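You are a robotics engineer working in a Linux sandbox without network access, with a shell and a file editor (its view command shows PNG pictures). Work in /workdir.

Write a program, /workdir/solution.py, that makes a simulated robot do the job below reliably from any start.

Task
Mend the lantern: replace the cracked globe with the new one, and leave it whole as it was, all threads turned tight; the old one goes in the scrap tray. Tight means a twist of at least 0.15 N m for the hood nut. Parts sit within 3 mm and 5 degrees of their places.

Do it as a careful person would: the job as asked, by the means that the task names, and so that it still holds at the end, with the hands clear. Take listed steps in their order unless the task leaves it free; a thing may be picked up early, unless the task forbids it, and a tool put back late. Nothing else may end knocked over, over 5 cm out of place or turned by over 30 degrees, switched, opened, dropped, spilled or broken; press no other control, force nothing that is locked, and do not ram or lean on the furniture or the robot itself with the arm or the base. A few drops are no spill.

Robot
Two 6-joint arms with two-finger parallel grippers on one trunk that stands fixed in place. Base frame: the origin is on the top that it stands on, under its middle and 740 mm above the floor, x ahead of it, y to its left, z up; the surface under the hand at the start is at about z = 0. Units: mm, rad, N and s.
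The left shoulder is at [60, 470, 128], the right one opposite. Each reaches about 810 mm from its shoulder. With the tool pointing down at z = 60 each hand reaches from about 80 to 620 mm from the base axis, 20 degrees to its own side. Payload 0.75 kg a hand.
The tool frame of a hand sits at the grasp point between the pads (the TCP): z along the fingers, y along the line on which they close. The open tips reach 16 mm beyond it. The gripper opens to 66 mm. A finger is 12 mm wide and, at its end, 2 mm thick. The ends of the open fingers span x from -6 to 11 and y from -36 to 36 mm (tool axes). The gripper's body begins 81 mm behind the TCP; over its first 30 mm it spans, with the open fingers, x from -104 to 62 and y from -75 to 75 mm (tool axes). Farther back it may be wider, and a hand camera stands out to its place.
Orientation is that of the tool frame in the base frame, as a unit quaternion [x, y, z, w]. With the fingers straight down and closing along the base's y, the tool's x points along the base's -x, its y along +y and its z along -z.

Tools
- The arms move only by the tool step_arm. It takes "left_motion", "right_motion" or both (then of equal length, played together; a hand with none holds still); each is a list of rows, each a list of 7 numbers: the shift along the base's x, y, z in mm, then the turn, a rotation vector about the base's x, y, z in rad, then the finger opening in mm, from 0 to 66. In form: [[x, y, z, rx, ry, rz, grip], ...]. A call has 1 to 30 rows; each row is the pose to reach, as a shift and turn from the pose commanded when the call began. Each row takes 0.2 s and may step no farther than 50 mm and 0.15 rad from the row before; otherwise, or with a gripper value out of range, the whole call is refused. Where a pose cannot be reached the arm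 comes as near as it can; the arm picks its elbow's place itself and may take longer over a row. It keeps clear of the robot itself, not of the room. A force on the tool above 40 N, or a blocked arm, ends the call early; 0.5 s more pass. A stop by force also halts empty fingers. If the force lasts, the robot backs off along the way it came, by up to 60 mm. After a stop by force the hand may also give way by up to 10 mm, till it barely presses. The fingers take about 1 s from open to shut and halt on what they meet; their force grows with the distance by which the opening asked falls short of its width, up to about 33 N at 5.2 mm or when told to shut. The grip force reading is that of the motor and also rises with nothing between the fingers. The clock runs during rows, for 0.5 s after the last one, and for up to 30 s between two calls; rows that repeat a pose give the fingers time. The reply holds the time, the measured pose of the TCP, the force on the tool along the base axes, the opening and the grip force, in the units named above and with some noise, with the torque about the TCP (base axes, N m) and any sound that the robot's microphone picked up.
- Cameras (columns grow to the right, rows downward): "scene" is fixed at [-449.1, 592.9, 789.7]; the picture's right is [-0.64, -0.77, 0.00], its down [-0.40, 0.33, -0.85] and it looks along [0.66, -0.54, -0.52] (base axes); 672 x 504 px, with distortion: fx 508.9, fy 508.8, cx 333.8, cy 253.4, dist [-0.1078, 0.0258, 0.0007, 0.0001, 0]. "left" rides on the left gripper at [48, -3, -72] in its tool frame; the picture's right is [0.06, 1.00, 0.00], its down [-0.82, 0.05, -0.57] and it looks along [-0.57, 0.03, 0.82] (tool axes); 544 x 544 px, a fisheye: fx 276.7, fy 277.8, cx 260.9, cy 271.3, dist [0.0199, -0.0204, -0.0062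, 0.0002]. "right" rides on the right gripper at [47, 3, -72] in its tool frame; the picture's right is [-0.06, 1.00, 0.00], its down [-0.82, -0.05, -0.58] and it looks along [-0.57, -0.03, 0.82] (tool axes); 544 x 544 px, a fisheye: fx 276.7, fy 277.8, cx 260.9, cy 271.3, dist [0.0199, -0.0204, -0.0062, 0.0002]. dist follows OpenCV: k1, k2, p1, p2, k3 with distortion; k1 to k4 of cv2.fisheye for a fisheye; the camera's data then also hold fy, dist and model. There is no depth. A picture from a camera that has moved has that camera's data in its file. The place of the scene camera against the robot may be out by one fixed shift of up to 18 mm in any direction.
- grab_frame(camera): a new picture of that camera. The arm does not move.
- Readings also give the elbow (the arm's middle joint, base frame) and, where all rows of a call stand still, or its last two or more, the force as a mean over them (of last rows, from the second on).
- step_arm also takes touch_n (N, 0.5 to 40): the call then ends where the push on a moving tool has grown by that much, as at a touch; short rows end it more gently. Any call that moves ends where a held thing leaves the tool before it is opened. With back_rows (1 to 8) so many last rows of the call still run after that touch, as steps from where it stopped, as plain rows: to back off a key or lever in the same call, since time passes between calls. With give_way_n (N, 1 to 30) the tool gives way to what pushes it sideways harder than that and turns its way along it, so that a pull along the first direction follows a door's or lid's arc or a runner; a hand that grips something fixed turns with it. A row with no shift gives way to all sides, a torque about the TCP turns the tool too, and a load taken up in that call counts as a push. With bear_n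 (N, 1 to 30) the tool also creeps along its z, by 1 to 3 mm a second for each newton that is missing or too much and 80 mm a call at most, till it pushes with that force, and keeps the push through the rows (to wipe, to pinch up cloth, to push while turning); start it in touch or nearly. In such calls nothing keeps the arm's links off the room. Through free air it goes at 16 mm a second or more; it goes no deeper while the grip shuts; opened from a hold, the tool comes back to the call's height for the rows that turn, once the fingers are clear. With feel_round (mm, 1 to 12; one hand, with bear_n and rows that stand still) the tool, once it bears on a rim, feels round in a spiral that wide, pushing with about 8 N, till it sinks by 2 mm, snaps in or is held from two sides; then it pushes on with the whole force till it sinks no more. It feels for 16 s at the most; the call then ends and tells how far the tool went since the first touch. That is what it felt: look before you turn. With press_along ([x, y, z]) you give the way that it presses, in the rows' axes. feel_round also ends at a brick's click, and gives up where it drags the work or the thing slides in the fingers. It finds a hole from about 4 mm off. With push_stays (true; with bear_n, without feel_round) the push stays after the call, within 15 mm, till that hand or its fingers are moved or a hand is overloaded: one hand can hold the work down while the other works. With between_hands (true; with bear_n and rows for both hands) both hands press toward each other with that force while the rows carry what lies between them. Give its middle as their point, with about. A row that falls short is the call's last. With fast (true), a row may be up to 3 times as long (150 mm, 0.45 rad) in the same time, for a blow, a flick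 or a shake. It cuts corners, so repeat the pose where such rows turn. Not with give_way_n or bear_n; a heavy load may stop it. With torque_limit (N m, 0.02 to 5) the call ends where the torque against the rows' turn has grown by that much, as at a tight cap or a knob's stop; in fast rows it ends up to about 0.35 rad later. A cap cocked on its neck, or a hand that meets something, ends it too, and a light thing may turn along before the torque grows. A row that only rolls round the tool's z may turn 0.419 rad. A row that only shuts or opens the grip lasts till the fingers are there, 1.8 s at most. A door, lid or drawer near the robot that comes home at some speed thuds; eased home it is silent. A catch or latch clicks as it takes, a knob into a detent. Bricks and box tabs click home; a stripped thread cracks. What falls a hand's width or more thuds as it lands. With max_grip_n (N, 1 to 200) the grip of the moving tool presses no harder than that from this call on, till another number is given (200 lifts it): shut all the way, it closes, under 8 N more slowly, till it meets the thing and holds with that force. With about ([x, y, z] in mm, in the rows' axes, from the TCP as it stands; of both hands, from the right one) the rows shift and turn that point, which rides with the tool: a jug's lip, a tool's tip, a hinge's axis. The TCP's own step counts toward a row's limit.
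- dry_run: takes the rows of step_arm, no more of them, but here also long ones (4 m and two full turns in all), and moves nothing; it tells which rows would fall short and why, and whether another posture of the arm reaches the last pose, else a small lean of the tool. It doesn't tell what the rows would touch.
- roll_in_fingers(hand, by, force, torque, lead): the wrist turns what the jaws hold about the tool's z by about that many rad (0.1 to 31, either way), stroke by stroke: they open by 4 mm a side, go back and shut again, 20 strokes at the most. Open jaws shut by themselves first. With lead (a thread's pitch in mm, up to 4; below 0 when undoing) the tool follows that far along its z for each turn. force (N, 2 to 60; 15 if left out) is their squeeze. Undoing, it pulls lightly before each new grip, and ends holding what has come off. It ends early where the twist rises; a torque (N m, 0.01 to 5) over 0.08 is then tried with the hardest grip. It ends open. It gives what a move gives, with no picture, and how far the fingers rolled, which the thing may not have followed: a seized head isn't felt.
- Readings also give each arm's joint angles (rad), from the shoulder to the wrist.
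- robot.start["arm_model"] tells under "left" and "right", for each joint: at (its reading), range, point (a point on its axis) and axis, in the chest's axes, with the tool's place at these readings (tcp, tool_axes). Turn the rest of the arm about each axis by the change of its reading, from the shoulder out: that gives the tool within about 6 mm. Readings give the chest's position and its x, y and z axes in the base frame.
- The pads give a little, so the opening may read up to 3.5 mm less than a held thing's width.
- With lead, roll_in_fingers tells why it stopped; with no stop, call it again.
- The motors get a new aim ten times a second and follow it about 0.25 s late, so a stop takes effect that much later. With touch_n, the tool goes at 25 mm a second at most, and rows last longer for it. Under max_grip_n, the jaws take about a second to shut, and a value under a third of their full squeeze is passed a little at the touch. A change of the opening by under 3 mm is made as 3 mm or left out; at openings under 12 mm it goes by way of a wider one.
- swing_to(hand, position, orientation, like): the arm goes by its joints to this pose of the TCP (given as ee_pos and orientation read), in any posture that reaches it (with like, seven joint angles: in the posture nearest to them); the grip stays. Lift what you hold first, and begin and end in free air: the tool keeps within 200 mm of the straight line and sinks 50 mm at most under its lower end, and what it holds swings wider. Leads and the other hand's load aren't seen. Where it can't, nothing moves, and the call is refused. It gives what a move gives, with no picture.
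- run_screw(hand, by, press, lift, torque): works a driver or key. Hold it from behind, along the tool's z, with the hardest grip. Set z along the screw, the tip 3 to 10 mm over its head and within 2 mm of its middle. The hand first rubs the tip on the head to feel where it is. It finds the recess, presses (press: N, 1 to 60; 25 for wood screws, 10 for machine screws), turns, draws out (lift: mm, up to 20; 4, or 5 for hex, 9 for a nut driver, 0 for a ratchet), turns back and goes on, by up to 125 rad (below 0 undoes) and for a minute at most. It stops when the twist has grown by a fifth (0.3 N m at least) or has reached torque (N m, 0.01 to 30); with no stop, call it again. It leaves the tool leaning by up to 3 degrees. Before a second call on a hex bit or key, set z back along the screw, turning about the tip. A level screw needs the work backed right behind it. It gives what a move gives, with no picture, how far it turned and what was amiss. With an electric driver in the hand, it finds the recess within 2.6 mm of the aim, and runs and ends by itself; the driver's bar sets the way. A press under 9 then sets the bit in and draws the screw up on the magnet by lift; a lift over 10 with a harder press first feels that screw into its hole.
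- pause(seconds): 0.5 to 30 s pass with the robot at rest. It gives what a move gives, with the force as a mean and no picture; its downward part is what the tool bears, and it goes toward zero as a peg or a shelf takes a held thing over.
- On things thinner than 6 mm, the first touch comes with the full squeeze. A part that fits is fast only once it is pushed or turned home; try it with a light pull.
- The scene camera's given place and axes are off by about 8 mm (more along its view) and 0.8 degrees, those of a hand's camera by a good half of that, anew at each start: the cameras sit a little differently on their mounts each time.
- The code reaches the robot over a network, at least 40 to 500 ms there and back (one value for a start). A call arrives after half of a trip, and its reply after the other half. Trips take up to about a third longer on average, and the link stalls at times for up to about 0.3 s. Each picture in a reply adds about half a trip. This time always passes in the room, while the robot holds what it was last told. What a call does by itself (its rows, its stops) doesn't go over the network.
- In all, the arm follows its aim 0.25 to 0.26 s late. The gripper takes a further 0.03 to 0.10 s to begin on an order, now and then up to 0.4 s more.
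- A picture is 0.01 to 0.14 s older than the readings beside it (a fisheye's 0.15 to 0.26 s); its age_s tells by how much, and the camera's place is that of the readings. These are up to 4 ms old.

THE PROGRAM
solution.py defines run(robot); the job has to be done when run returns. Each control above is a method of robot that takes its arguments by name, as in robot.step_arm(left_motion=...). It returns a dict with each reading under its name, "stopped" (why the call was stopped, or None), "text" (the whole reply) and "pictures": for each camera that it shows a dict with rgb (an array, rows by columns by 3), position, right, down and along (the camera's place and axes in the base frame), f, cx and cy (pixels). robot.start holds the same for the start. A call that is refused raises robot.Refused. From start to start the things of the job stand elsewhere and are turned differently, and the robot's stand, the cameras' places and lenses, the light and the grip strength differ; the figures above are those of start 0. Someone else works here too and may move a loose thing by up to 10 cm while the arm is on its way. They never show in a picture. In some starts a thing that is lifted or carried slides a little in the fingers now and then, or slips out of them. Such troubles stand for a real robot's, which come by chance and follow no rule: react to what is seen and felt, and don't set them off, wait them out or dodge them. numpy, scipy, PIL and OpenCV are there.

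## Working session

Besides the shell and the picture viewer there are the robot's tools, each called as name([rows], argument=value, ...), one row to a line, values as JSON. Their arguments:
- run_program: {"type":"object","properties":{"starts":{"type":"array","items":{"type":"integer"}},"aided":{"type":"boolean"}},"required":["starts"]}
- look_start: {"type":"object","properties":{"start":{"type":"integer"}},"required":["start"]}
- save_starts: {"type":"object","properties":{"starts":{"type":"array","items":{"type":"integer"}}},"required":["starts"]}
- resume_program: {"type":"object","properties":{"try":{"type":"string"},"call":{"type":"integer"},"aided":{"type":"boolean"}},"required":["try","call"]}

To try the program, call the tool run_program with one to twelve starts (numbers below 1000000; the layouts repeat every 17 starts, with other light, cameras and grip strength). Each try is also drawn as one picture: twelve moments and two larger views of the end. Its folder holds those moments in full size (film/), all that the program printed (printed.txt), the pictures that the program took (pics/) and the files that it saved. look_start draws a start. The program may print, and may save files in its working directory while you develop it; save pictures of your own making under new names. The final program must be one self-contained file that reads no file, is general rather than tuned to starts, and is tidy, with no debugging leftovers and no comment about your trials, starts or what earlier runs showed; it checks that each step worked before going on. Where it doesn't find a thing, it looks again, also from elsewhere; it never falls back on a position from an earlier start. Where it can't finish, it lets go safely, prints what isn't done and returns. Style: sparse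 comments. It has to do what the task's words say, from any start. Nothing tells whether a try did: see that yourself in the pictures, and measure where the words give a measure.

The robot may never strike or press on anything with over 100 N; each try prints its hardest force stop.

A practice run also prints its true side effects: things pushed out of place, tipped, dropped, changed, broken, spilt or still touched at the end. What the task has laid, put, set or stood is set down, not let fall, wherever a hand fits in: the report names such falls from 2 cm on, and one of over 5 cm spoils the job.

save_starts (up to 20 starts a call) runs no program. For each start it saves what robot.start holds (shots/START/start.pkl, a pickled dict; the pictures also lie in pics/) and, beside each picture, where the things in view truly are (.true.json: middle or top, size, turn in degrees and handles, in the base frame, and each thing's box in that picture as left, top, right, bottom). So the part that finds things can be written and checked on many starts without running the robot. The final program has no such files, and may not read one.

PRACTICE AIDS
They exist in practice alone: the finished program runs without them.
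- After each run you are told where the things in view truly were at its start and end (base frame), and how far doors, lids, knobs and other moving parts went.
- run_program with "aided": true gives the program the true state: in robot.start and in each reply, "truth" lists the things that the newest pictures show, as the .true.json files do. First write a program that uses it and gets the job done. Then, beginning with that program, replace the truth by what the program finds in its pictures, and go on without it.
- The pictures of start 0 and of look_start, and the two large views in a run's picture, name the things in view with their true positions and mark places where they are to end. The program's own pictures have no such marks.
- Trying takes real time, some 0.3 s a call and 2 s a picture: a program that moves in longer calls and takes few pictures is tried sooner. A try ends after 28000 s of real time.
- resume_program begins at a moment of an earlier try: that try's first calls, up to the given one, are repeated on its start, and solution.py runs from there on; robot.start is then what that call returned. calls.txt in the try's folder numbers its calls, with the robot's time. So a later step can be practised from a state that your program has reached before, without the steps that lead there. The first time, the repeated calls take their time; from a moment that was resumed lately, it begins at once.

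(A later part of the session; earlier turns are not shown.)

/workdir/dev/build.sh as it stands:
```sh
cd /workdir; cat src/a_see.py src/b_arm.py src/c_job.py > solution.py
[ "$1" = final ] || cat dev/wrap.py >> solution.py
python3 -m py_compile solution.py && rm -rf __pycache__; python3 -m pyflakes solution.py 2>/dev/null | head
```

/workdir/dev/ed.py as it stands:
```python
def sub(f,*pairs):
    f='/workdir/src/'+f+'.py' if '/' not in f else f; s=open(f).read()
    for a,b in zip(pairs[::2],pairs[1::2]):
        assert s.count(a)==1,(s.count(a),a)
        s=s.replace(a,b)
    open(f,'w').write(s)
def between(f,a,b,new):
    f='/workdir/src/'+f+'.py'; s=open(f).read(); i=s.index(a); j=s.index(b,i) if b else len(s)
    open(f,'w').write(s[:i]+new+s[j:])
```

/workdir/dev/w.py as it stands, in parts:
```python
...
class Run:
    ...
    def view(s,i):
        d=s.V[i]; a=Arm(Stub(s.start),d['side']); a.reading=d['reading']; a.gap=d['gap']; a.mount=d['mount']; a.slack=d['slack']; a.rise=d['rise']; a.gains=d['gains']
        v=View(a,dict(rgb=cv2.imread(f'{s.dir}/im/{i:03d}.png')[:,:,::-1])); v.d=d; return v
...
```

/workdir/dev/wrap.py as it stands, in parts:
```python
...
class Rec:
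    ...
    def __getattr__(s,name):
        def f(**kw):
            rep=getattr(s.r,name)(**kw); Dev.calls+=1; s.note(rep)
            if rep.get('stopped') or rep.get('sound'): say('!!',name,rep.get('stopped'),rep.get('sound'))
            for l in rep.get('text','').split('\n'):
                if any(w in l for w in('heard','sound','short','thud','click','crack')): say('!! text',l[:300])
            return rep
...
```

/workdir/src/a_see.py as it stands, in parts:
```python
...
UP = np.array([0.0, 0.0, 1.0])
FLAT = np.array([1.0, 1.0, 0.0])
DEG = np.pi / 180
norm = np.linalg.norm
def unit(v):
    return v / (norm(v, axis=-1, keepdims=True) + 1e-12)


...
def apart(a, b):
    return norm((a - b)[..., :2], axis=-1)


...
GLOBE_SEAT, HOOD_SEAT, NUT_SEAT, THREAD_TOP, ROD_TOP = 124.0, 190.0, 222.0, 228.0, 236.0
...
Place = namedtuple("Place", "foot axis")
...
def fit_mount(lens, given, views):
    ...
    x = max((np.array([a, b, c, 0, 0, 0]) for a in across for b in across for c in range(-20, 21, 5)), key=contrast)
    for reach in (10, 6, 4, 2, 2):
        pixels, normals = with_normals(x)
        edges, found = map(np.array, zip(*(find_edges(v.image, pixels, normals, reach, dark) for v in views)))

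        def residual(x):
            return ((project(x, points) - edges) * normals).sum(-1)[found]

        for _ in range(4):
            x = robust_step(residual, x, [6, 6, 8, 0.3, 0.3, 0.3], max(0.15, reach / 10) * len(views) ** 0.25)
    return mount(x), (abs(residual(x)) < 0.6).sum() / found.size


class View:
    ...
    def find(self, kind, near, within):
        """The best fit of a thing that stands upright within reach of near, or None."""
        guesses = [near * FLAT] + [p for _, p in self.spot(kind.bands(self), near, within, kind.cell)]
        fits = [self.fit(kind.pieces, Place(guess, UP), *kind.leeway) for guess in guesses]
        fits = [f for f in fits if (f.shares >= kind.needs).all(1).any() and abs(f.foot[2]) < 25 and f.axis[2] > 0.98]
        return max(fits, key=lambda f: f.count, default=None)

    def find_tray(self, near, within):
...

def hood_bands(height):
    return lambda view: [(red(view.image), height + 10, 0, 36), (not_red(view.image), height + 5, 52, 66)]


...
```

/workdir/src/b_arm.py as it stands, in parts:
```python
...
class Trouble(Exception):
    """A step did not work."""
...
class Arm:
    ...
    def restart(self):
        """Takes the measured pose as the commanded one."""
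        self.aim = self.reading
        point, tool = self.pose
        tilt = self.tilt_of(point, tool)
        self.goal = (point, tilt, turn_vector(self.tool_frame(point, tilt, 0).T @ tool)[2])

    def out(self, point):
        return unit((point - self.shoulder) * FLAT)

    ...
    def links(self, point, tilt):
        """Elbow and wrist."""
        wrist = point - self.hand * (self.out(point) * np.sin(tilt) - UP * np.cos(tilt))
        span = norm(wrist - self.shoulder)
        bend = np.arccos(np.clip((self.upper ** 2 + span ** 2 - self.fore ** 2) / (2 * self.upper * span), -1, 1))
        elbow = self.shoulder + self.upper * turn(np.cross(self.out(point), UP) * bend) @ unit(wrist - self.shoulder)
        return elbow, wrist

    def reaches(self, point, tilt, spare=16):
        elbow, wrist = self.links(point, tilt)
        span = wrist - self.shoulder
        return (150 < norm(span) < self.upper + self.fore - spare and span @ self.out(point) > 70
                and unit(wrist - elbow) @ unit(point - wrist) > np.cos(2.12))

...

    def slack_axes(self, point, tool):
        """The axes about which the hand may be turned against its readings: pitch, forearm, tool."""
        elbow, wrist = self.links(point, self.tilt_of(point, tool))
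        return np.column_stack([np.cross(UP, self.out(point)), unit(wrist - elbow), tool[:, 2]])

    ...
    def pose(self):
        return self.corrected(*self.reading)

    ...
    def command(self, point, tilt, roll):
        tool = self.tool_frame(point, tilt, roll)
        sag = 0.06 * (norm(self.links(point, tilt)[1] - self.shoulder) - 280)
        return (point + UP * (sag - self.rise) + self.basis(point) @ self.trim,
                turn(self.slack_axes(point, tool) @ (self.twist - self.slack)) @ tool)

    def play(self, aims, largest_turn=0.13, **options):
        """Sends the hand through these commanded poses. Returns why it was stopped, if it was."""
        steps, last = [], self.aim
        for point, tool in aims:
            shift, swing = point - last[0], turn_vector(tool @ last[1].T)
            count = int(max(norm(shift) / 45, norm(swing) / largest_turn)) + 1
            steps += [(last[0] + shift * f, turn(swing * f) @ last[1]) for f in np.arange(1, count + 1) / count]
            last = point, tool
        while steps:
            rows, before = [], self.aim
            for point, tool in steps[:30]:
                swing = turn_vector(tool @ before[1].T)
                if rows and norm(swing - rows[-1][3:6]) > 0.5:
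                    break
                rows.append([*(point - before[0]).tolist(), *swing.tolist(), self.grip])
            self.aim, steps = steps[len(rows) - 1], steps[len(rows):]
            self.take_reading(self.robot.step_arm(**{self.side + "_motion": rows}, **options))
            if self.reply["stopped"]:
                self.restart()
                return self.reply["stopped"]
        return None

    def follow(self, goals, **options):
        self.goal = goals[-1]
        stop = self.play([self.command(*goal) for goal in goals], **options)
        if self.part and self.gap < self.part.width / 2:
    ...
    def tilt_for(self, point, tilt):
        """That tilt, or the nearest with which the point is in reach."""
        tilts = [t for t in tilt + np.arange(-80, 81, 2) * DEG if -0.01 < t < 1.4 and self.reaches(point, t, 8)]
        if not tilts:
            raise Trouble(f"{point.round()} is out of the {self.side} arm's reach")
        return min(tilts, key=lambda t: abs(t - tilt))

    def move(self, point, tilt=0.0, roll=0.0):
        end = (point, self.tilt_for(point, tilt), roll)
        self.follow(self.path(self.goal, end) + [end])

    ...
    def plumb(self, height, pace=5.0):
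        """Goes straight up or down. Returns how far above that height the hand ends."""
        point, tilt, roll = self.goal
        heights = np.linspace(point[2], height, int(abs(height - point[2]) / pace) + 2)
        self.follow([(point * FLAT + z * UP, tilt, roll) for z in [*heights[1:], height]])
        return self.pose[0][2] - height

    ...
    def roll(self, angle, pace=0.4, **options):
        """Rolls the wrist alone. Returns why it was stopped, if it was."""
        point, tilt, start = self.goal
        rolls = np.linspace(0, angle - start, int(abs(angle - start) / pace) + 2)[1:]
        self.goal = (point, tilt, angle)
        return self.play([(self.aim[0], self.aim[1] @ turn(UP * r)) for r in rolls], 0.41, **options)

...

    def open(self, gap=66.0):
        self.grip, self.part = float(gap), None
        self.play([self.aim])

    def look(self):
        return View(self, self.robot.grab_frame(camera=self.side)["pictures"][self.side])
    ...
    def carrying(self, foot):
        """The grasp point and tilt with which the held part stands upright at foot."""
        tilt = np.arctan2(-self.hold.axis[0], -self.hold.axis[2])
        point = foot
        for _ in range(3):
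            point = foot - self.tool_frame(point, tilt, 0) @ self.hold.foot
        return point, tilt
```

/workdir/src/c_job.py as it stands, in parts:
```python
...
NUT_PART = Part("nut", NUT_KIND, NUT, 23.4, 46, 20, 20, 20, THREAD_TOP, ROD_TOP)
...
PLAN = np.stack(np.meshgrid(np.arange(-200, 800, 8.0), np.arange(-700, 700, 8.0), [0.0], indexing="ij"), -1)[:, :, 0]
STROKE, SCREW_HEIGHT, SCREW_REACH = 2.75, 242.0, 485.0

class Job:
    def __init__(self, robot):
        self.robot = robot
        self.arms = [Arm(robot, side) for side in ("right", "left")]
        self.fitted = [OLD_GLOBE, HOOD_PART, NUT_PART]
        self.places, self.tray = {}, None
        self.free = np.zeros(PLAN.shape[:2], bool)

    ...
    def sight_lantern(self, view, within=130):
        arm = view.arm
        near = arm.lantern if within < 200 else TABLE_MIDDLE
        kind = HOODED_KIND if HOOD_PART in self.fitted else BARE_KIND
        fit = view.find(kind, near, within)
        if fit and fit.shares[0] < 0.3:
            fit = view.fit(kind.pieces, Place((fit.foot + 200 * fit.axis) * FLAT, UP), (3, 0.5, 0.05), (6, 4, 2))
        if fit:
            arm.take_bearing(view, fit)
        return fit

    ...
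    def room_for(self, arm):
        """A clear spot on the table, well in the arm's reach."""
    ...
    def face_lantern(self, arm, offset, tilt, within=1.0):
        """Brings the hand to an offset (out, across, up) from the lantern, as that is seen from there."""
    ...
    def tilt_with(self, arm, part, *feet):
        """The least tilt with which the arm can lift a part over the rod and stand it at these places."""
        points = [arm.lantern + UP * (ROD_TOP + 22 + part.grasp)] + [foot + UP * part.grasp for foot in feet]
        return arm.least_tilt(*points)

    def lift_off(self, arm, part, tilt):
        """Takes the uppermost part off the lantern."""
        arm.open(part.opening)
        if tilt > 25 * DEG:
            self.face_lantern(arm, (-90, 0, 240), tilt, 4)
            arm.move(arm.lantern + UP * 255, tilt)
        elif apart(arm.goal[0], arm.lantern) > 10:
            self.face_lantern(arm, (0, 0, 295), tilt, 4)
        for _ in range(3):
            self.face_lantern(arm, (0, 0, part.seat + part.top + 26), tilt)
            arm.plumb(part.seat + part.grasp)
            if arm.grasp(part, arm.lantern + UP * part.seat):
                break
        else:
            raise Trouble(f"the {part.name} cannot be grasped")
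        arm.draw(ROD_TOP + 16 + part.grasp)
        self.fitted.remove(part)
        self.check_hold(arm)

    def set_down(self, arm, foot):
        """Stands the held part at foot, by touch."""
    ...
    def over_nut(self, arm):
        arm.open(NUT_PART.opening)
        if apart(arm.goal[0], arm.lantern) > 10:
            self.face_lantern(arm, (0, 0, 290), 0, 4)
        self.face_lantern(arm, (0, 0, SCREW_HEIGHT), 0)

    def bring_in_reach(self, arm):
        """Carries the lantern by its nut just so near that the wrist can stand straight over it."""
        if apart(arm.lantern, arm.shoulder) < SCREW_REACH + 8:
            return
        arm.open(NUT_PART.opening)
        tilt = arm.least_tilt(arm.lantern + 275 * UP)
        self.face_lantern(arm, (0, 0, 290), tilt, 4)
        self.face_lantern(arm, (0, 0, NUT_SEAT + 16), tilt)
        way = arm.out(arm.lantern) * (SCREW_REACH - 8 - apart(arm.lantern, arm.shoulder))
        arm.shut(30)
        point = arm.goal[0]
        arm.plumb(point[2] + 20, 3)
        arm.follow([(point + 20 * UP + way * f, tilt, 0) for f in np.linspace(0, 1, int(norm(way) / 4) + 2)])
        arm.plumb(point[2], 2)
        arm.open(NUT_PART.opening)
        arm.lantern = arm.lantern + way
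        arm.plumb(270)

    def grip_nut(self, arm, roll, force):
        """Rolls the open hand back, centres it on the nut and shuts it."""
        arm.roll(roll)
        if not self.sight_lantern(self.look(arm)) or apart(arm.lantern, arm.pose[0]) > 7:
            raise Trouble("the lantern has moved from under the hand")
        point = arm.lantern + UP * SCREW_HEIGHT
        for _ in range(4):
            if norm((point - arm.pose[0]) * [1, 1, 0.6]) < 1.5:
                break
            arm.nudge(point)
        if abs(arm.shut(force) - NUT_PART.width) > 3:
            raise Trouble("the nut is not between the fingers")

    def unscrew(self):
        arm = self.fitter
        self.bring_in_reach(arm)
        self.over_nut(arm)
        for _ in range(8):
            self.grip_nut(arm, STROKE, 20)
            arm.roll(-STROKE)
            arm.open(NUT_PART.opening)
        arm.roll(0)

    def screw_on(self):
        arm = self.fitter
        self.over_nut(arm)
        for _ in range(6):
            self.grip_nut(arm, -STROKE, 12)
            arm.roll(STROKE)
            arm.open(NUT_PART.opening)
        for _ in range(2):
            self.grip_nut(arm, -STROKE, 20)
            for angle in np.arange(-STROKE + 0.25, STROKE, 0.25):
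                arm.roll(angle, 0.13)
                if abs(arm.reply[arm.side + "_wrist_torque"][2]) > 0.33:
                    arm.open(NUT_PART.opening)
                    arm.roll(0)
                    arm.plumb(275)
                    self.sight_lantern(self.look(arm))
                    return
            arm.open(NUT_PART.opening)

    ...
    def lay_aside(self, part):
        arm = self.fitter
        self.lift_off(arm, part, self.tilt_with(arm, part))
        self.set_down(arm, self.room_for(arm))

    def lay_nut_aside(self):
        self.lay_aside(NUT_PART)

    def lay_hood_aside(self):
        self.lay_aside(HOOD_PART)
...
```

View /workdir/view/a.png

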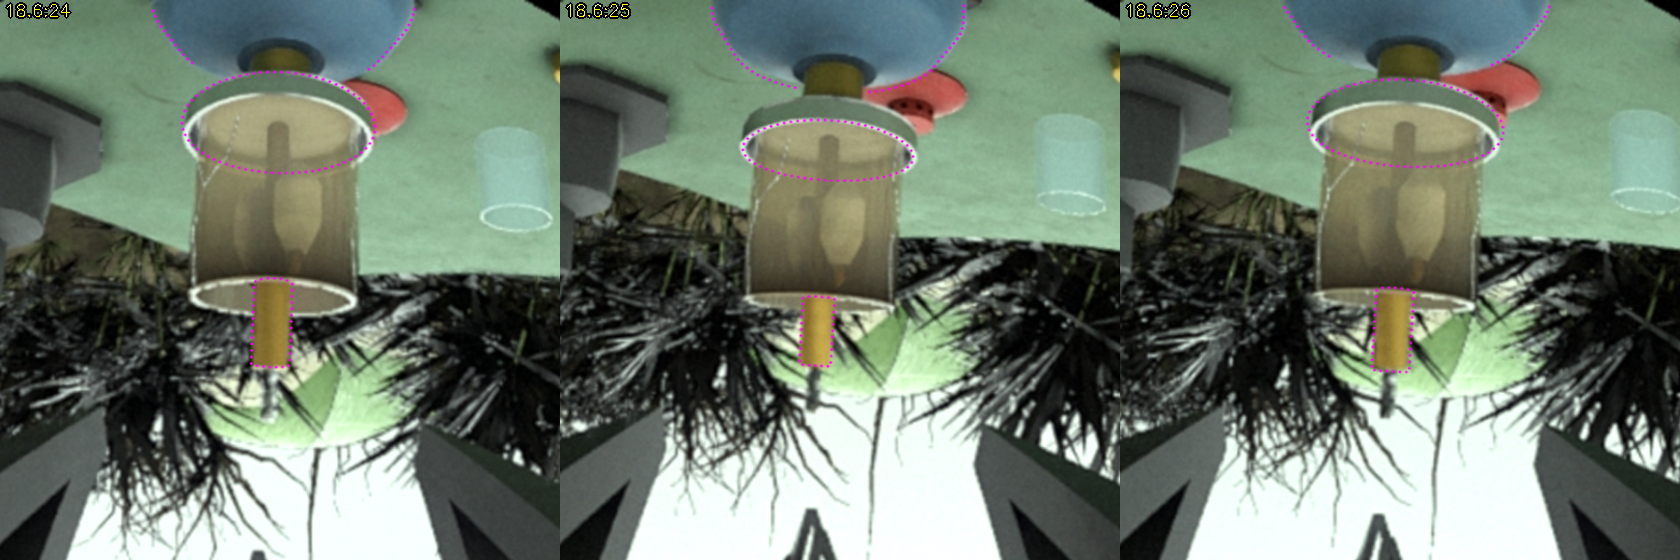

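```bash
cd /workdir; python3 - <<'EOF'
exec(open('dev/ed.py').read())
sub('a_see','''        fits = [f for f in fits if (f.shares >= kind.needs).all(1).any() and abs(f.foot[2]) < 25 and f.axis[2] > 0.98]
        return max(fits, key=lambda f: f.count, default=None)
''','''        best = max(fits, key=lambda f: f.count)
        ray = unit((best.foot - self.eye) * FLAT)
        fits += [self.fit(kind.pieces, Place(best.foot * FLAT + step * ray, UP), kind.leeway[0], (6, 5, 3, 2))
                 for step in (-10, 0, 10)]
        fits = [f for f in fits if convinces(f, kind) and abs(f.foot[2]) < 25 and f.axis[2] > 0.98]
        return max(fits, key=lambda f: f.count, default=None)
''',
'''def hood_bands(height):''','''def convinces(fit, kind):
    return (fit.shares >= kind.needs).all(1).any()


def hood_bands(height):''')
between('b_arm','    def reaches(self','    def slack_axes','''    def sag(self, point, tilt):
        """How far above a point the hand has to be sent."""
        return 0.06 * (norm(self.links(point, tilt)[1] - self.shoulder) - 280) - self.rise

    def reaches(self, point, tilt):
        point = point + UP * self.sag(point, tilt)
        elbow, wrist = self.links(point, tilt + self.slack[0])
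        span = wrist - self.shoulder
        return (150 < norm(span) < self.upper + self.fore - 15 and span @ self.out(point) > 70
                and unit(wrist - elbow) @ unit(point - wrist) > np.cos(2.1))

    def least_tilt(self, *points):
        for tilt in np.arange(0, 84, 2) * DEG:
            if all(self.reaches(point, tilt) for point in points):
                return tilt
        return None

''')
sub('b_arm','''        sag = 0.06 * (norm(self.links(point, tilt)[1] - self.shoulder) - 280)
        return (point + UP * (sag - self.rise) + self''','''        return (point + UP * self.sag(point, tilt) + self''',
'self.reaches(point, t, 8)','self.reaches(point, t)',"-0.01 < t < 1.4","-0.2 < t < 1.5",
'''                return self.reply["stopped"]
''','''                return self.reply["stopped"]
            if "out of reach" in self.reply["text"]:
                self.restart()
                self.aim = self.command(*self.goal)
                return "out of reach"
''',
'''    def open(self, gap=66.0):
        self.grip, self.part = float(gap), None
        self.play([self.aim])
''','''    def open(self, gap=66.0):
        if self.grip != gap:
            self.grip, self.part = float(gap), None
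            self.play([self.aim])
''')
sub('c_job','2.75, 242.0, 485.0','2.75, 243.0, 472.0',
'''        if fit and fit.shares[0] < 0.3:
            fit = view.fit(kind.pieces, Place((fit.foot + 200 * fit.axis) * FLAT, UP), (3, 0.5, 0.05), (6, 4, 2))
        if fit:
''','''        if not fit or fit.shares[0] < 0.3:
            guess = (fit.foot + 200 * fit.axis) * FLAT if fit else near
            fit = view.fit(kind.pieces, Place(guess, UP), (4, 0.7, 0.05), (12, 6, 4, 2))
            fit = fit if convinces(fit, kind) else None
        if fit:
''',
'''            self.face_lantern(arm, (-90, 0, 240), tilt, 4)
            arm.move(arm.lantern + UP * 255, tilt)
''','''            self.face_lantern(arm, (-140, 0, 265), 30 * DEG, 4)
            arm.move(arm.lantern + UP * 255, tilt)
''',
'''        if apart(arm.lantern, arm.shoulder) < SCREW_REACH + 8:
            return
        arm.open(NUT_PART.opening)
        tilt = arm.least_tilt(arm.lantern + 275 * UP)
        self.face_lantern(arm, (0, 0, 290), tilt, 4)
        self.face_lantern(arm, (0, 0, NUT_SEAT + 16), tilt)
        way = arm.out(arm.lantern) * (SCREW_REACH - 8 - apart(arm.lantern, arm.shoulder))
''','''        arm.open(NUT_PART.opening)
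        self.face_lantern(arm, (0, 0, 290), 0, 4)
        if apart(arm.lantern, arm.shoulder) > SCREW_REACH:
            way = arm.out(arm.lantern) * (SCREW_REACH - 15 - apart(arm.lantern, arm.shoulder))
            self.carry_lantern(arm, way)
            self.shifted += way

    def carry_lantern(self, arm, way):
        tilt = arm.least_tilt(arm.lantern + 270 * UP, arm.lantern + way + 270 * UP)
        self.face_lantern(arm, (0, 0, NUT_SEAT + 17), tilt)
''',
'''        self.places, self.tray = {}, None
''','''        self.places, self.tray, self.shifted = {}, None, np.zeros(3)
''',
'''        for _ in range(4):
            if norm((point - arm.pose[0]) * [1, 1, 0.6]) < 1.5:
''','''        for _ in range(3):
            if norm((point - arm.pose[0]) * [1, 1, 0.6]) < 1.8:
''',
'''            raise Trouble("the nut is not between the fingers")
''','''            raise Trouble("the nut is not between the fingers")
        arm.plumb(SCREW_HEIGHT - 4)

    def free_nut(self, arm):
        arm.plumb(SCREW_HEIGHT)
        arm.open(NUT_PART.opening)
''',
'''            arm.roll(-STROKE)
            arm.open(NUT_PART.opening)
''','''            arm.roll(-STROKE)
            self.free_nut(arm)
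''',
'''            arm.roll(STROKE)
            arm.open(NUT_PART.opening)
''','''            arm.roll(STROKE)
            self.free_nut(arm)
''','''                    arm.open(NUT_PART.opening)
                    arm.roll(0)
''','''                    self.free_nut(arm)
                    arm.roll(0)
''',
'''        self.lift_off(arm, part, self.tilt_with(arm, part))
        self.set_down(arm, self.room_for(arm))
''','''        self.lift_off(arm, part, self.tilt_with(arm, part))
        try:
            self.set_down(arm, self.room_for(arm))
        except Slipped:
            self.places[part.name] = arm.pose[0] * FLAT
            arm.open()
''',
"ROD_TOP + 22 + part.grasp","ROD_TOP + 26 + part.grasp")
sub('/workdir/dev/wrap.py',"'heard','sound','short','thud','click','crack'","'heard','short by'")
EOF
bash dev/build.sh
```

```text
(no output)
```

run_program(starts=[5,1,6,4], aided=true)

```text
start 5: the program ran to its end; ended at 306 s after 180 calls; force stops 0; side effects: globe cracked is still touched; picture: runs/019_start5/film.png
truly, at the start (base frame, mm): canister lantern middle [256.0, -134.0, 118.0], turned -68.0 degrees; new globe middle [82.0, -221.0, 35.0], turned -15.0 degrees; lantern hood middle [243.0, -139.0, 206.0], turned -68.0 degrees; hood nut middle [243.0, -139.0, 232.0], turned -68.0 degrees; cracked globe middle [243.0, -139.0, 159.0], turned -68.0 degrees; scrap tray top [287.0, 79.0, 4.0], turned -122.0 degrees; leaflet middle [463.0, -509.0, 133.0], turned -93.0 degrees
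truly, at the end (base frame, mm): canister lantern middle [257.0, -129.0, 118.0], turned -65.0 degrees; new globe middle [82.0, -221.0, 35.0], turned -15.0 degrees; lantern hood middle [244.0, -319.0, 16.0], turned -88.0 degrees; hood nut middle [403.0, -216.0, 10.0], turned -95.0 degrees; cracked globe middle [312.0, 75.0, 125.0], turned -47.0 degrees; scrap tray top [287.0, 79.0, 4.0], turned -122.0 degrees; scrap tray middle [287.0, 79.0, 14.0], turned -122.0 degrees; leaflet middle [463.0, -509.0, 133.0], turned -93.0 degrees
FAILED Trouble('the left arm was stopped: out of reach')
sim 306 real 593 calls 180 views 30

start 1: the program ran to its end; ended at 402 s after 236 calls; force stops 0; side effects: none; picture: runs/019_start1/film.png
truly, at the start (base frame, mm): canister lantern middle [266.0, -38.0, 118.0], turned -66.0 degrees; new globe middle [60.0, -262.0, 35.0], turned -72.0 degrees; lantern hood middle [253.0, -44.0, 206.0], turned -66.0 degrees; hood nut middle [253.0, -44.0, 232.0], turned -66.0 degrees; cracked globe middle [253.0, -44.0, 159.0], turned -66.0 degrees; scrap tray top [206.0, 161.0, 4.0], turned -93.0 degrees; leaflet middle [419.0, -385.0, 133.0], turned -82.0 degrees
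truly, at the end (base frame, mm): canister lantern middle [261.0, -41.0, 118.0], turned -56.0 degrees; new globe middle [60.0, -262.0, 35.0], turned -72.0 degrees; lantern hood middle [282.0, -541.0, 16.0], turned -142.0 degrees; hood nut middle [167.0, -209.0, 10.0], turned -74.0 degrees; cracked globe middle [201.0, 158.0, 39.0], turned -52.0 degrees; scrap tray top [206.0, 161.0, 4.0], turned -93.0 degrees; leaflet middle [419.0, -385.0, 133.0], turned -82.0 degrees
FAILED Trouble('the new globe cannot be picked up')
sim 402 real 732 calls 236 views 40

start 6: the program ran to its end; ended at 263 s after 165 calls; force stops 0; side effects: none; picture: runs/019_start6/film.png
truly, at the start (base frame, mm): canister lantern middle [252.0, -222.0, 118.0], turned -108.0 degrees; new globe middle [469.0, -336.0, 35.0], turned 136.0 degrees; lantern hood middle [238.0, -218.0, 206.0], turned -108.0 degrees; hood nut middle [238.0, -218.0, 232.0], turned -108.0 degrees; cracked globe middle [238.0, -218.0, 159.0], turned -108.0 degrees; scrap tray top [216.0, 54.0, 4.0], turned -13.0 degrees
truly, at the end (base frame, mm): canister lantern middle [251.0, -217.0, 118.0], turned -92.0 degrees; new globe middle [469.0, -336.0, 35.0], turned 136.0 degrees; lantern hood middle [419.0, -215.0, 16.0], turned -112.0 degrees; hood nut middle [282.0, -390.0, 10.0], turned -159.0 degrees; cracked globe middle [235.0, -216.0, 159.0], turned -92.0 degrees; scrap tray top [216.0, 54.0, 4.0], turned -13.0 degrees; scrap tray middle [216.0, 54.0, 14.0], turned -13.0 degrees
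FAILED Trouble('the left arm was stopped: out of reach')
sim 263 real 533 calls 165 views 27

start 4: the program ran to its end; ended at 346 s after 183 calls; force stops 0; side effects: none; picture: runs/019_start4/film.png
truly, at the start (base frame, mm): canister lantern middle [315.0, 18.0, 118.0], turned -177.0 degrees; new globe middle [328.0, -231.0, 35.0], turned -55.0 degrees; lantern hood middle [314.0, 32.0, 206.0], turned -177.0 degrees; hood nut middle [314.0, 32.0, 232.0], turned -177.0 degrees; cracked globe middle [314.0, 32.0, 159.0], turned -177.0 degrees; scrap tray top [466.0, 257.0, 4.0], turned -77.0 degrees; scrap tray middle [466.0, 257.0, 14.0], turned -77.0 degrees
truly, at the end (base frame, mm): canister lantern middle [294.0, 56.0, 118.0], turned -172.0 degrees; new globe middle [328.0, -231.0, 35.0], turned -55.0 degrees; lantern hood middle [145.0, 177.0, 16.0], turned 174.0 degrees; hood nut middle [258.0, 250.0, 10.0], turned -148.0 degrees; cracked globe middle [292.0, 71.0, 159.0], turned -172.0 degrees; scrap tray top [466.0, 257.0, 4.0], turned -77.0 degrees; scrap tray middle [466.0, 257.0, 14.0], turned -77.0 degrees
FAILED Trouble('the lantern does not stay in place')
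sim 345 real 652 calls 183 views 33
```

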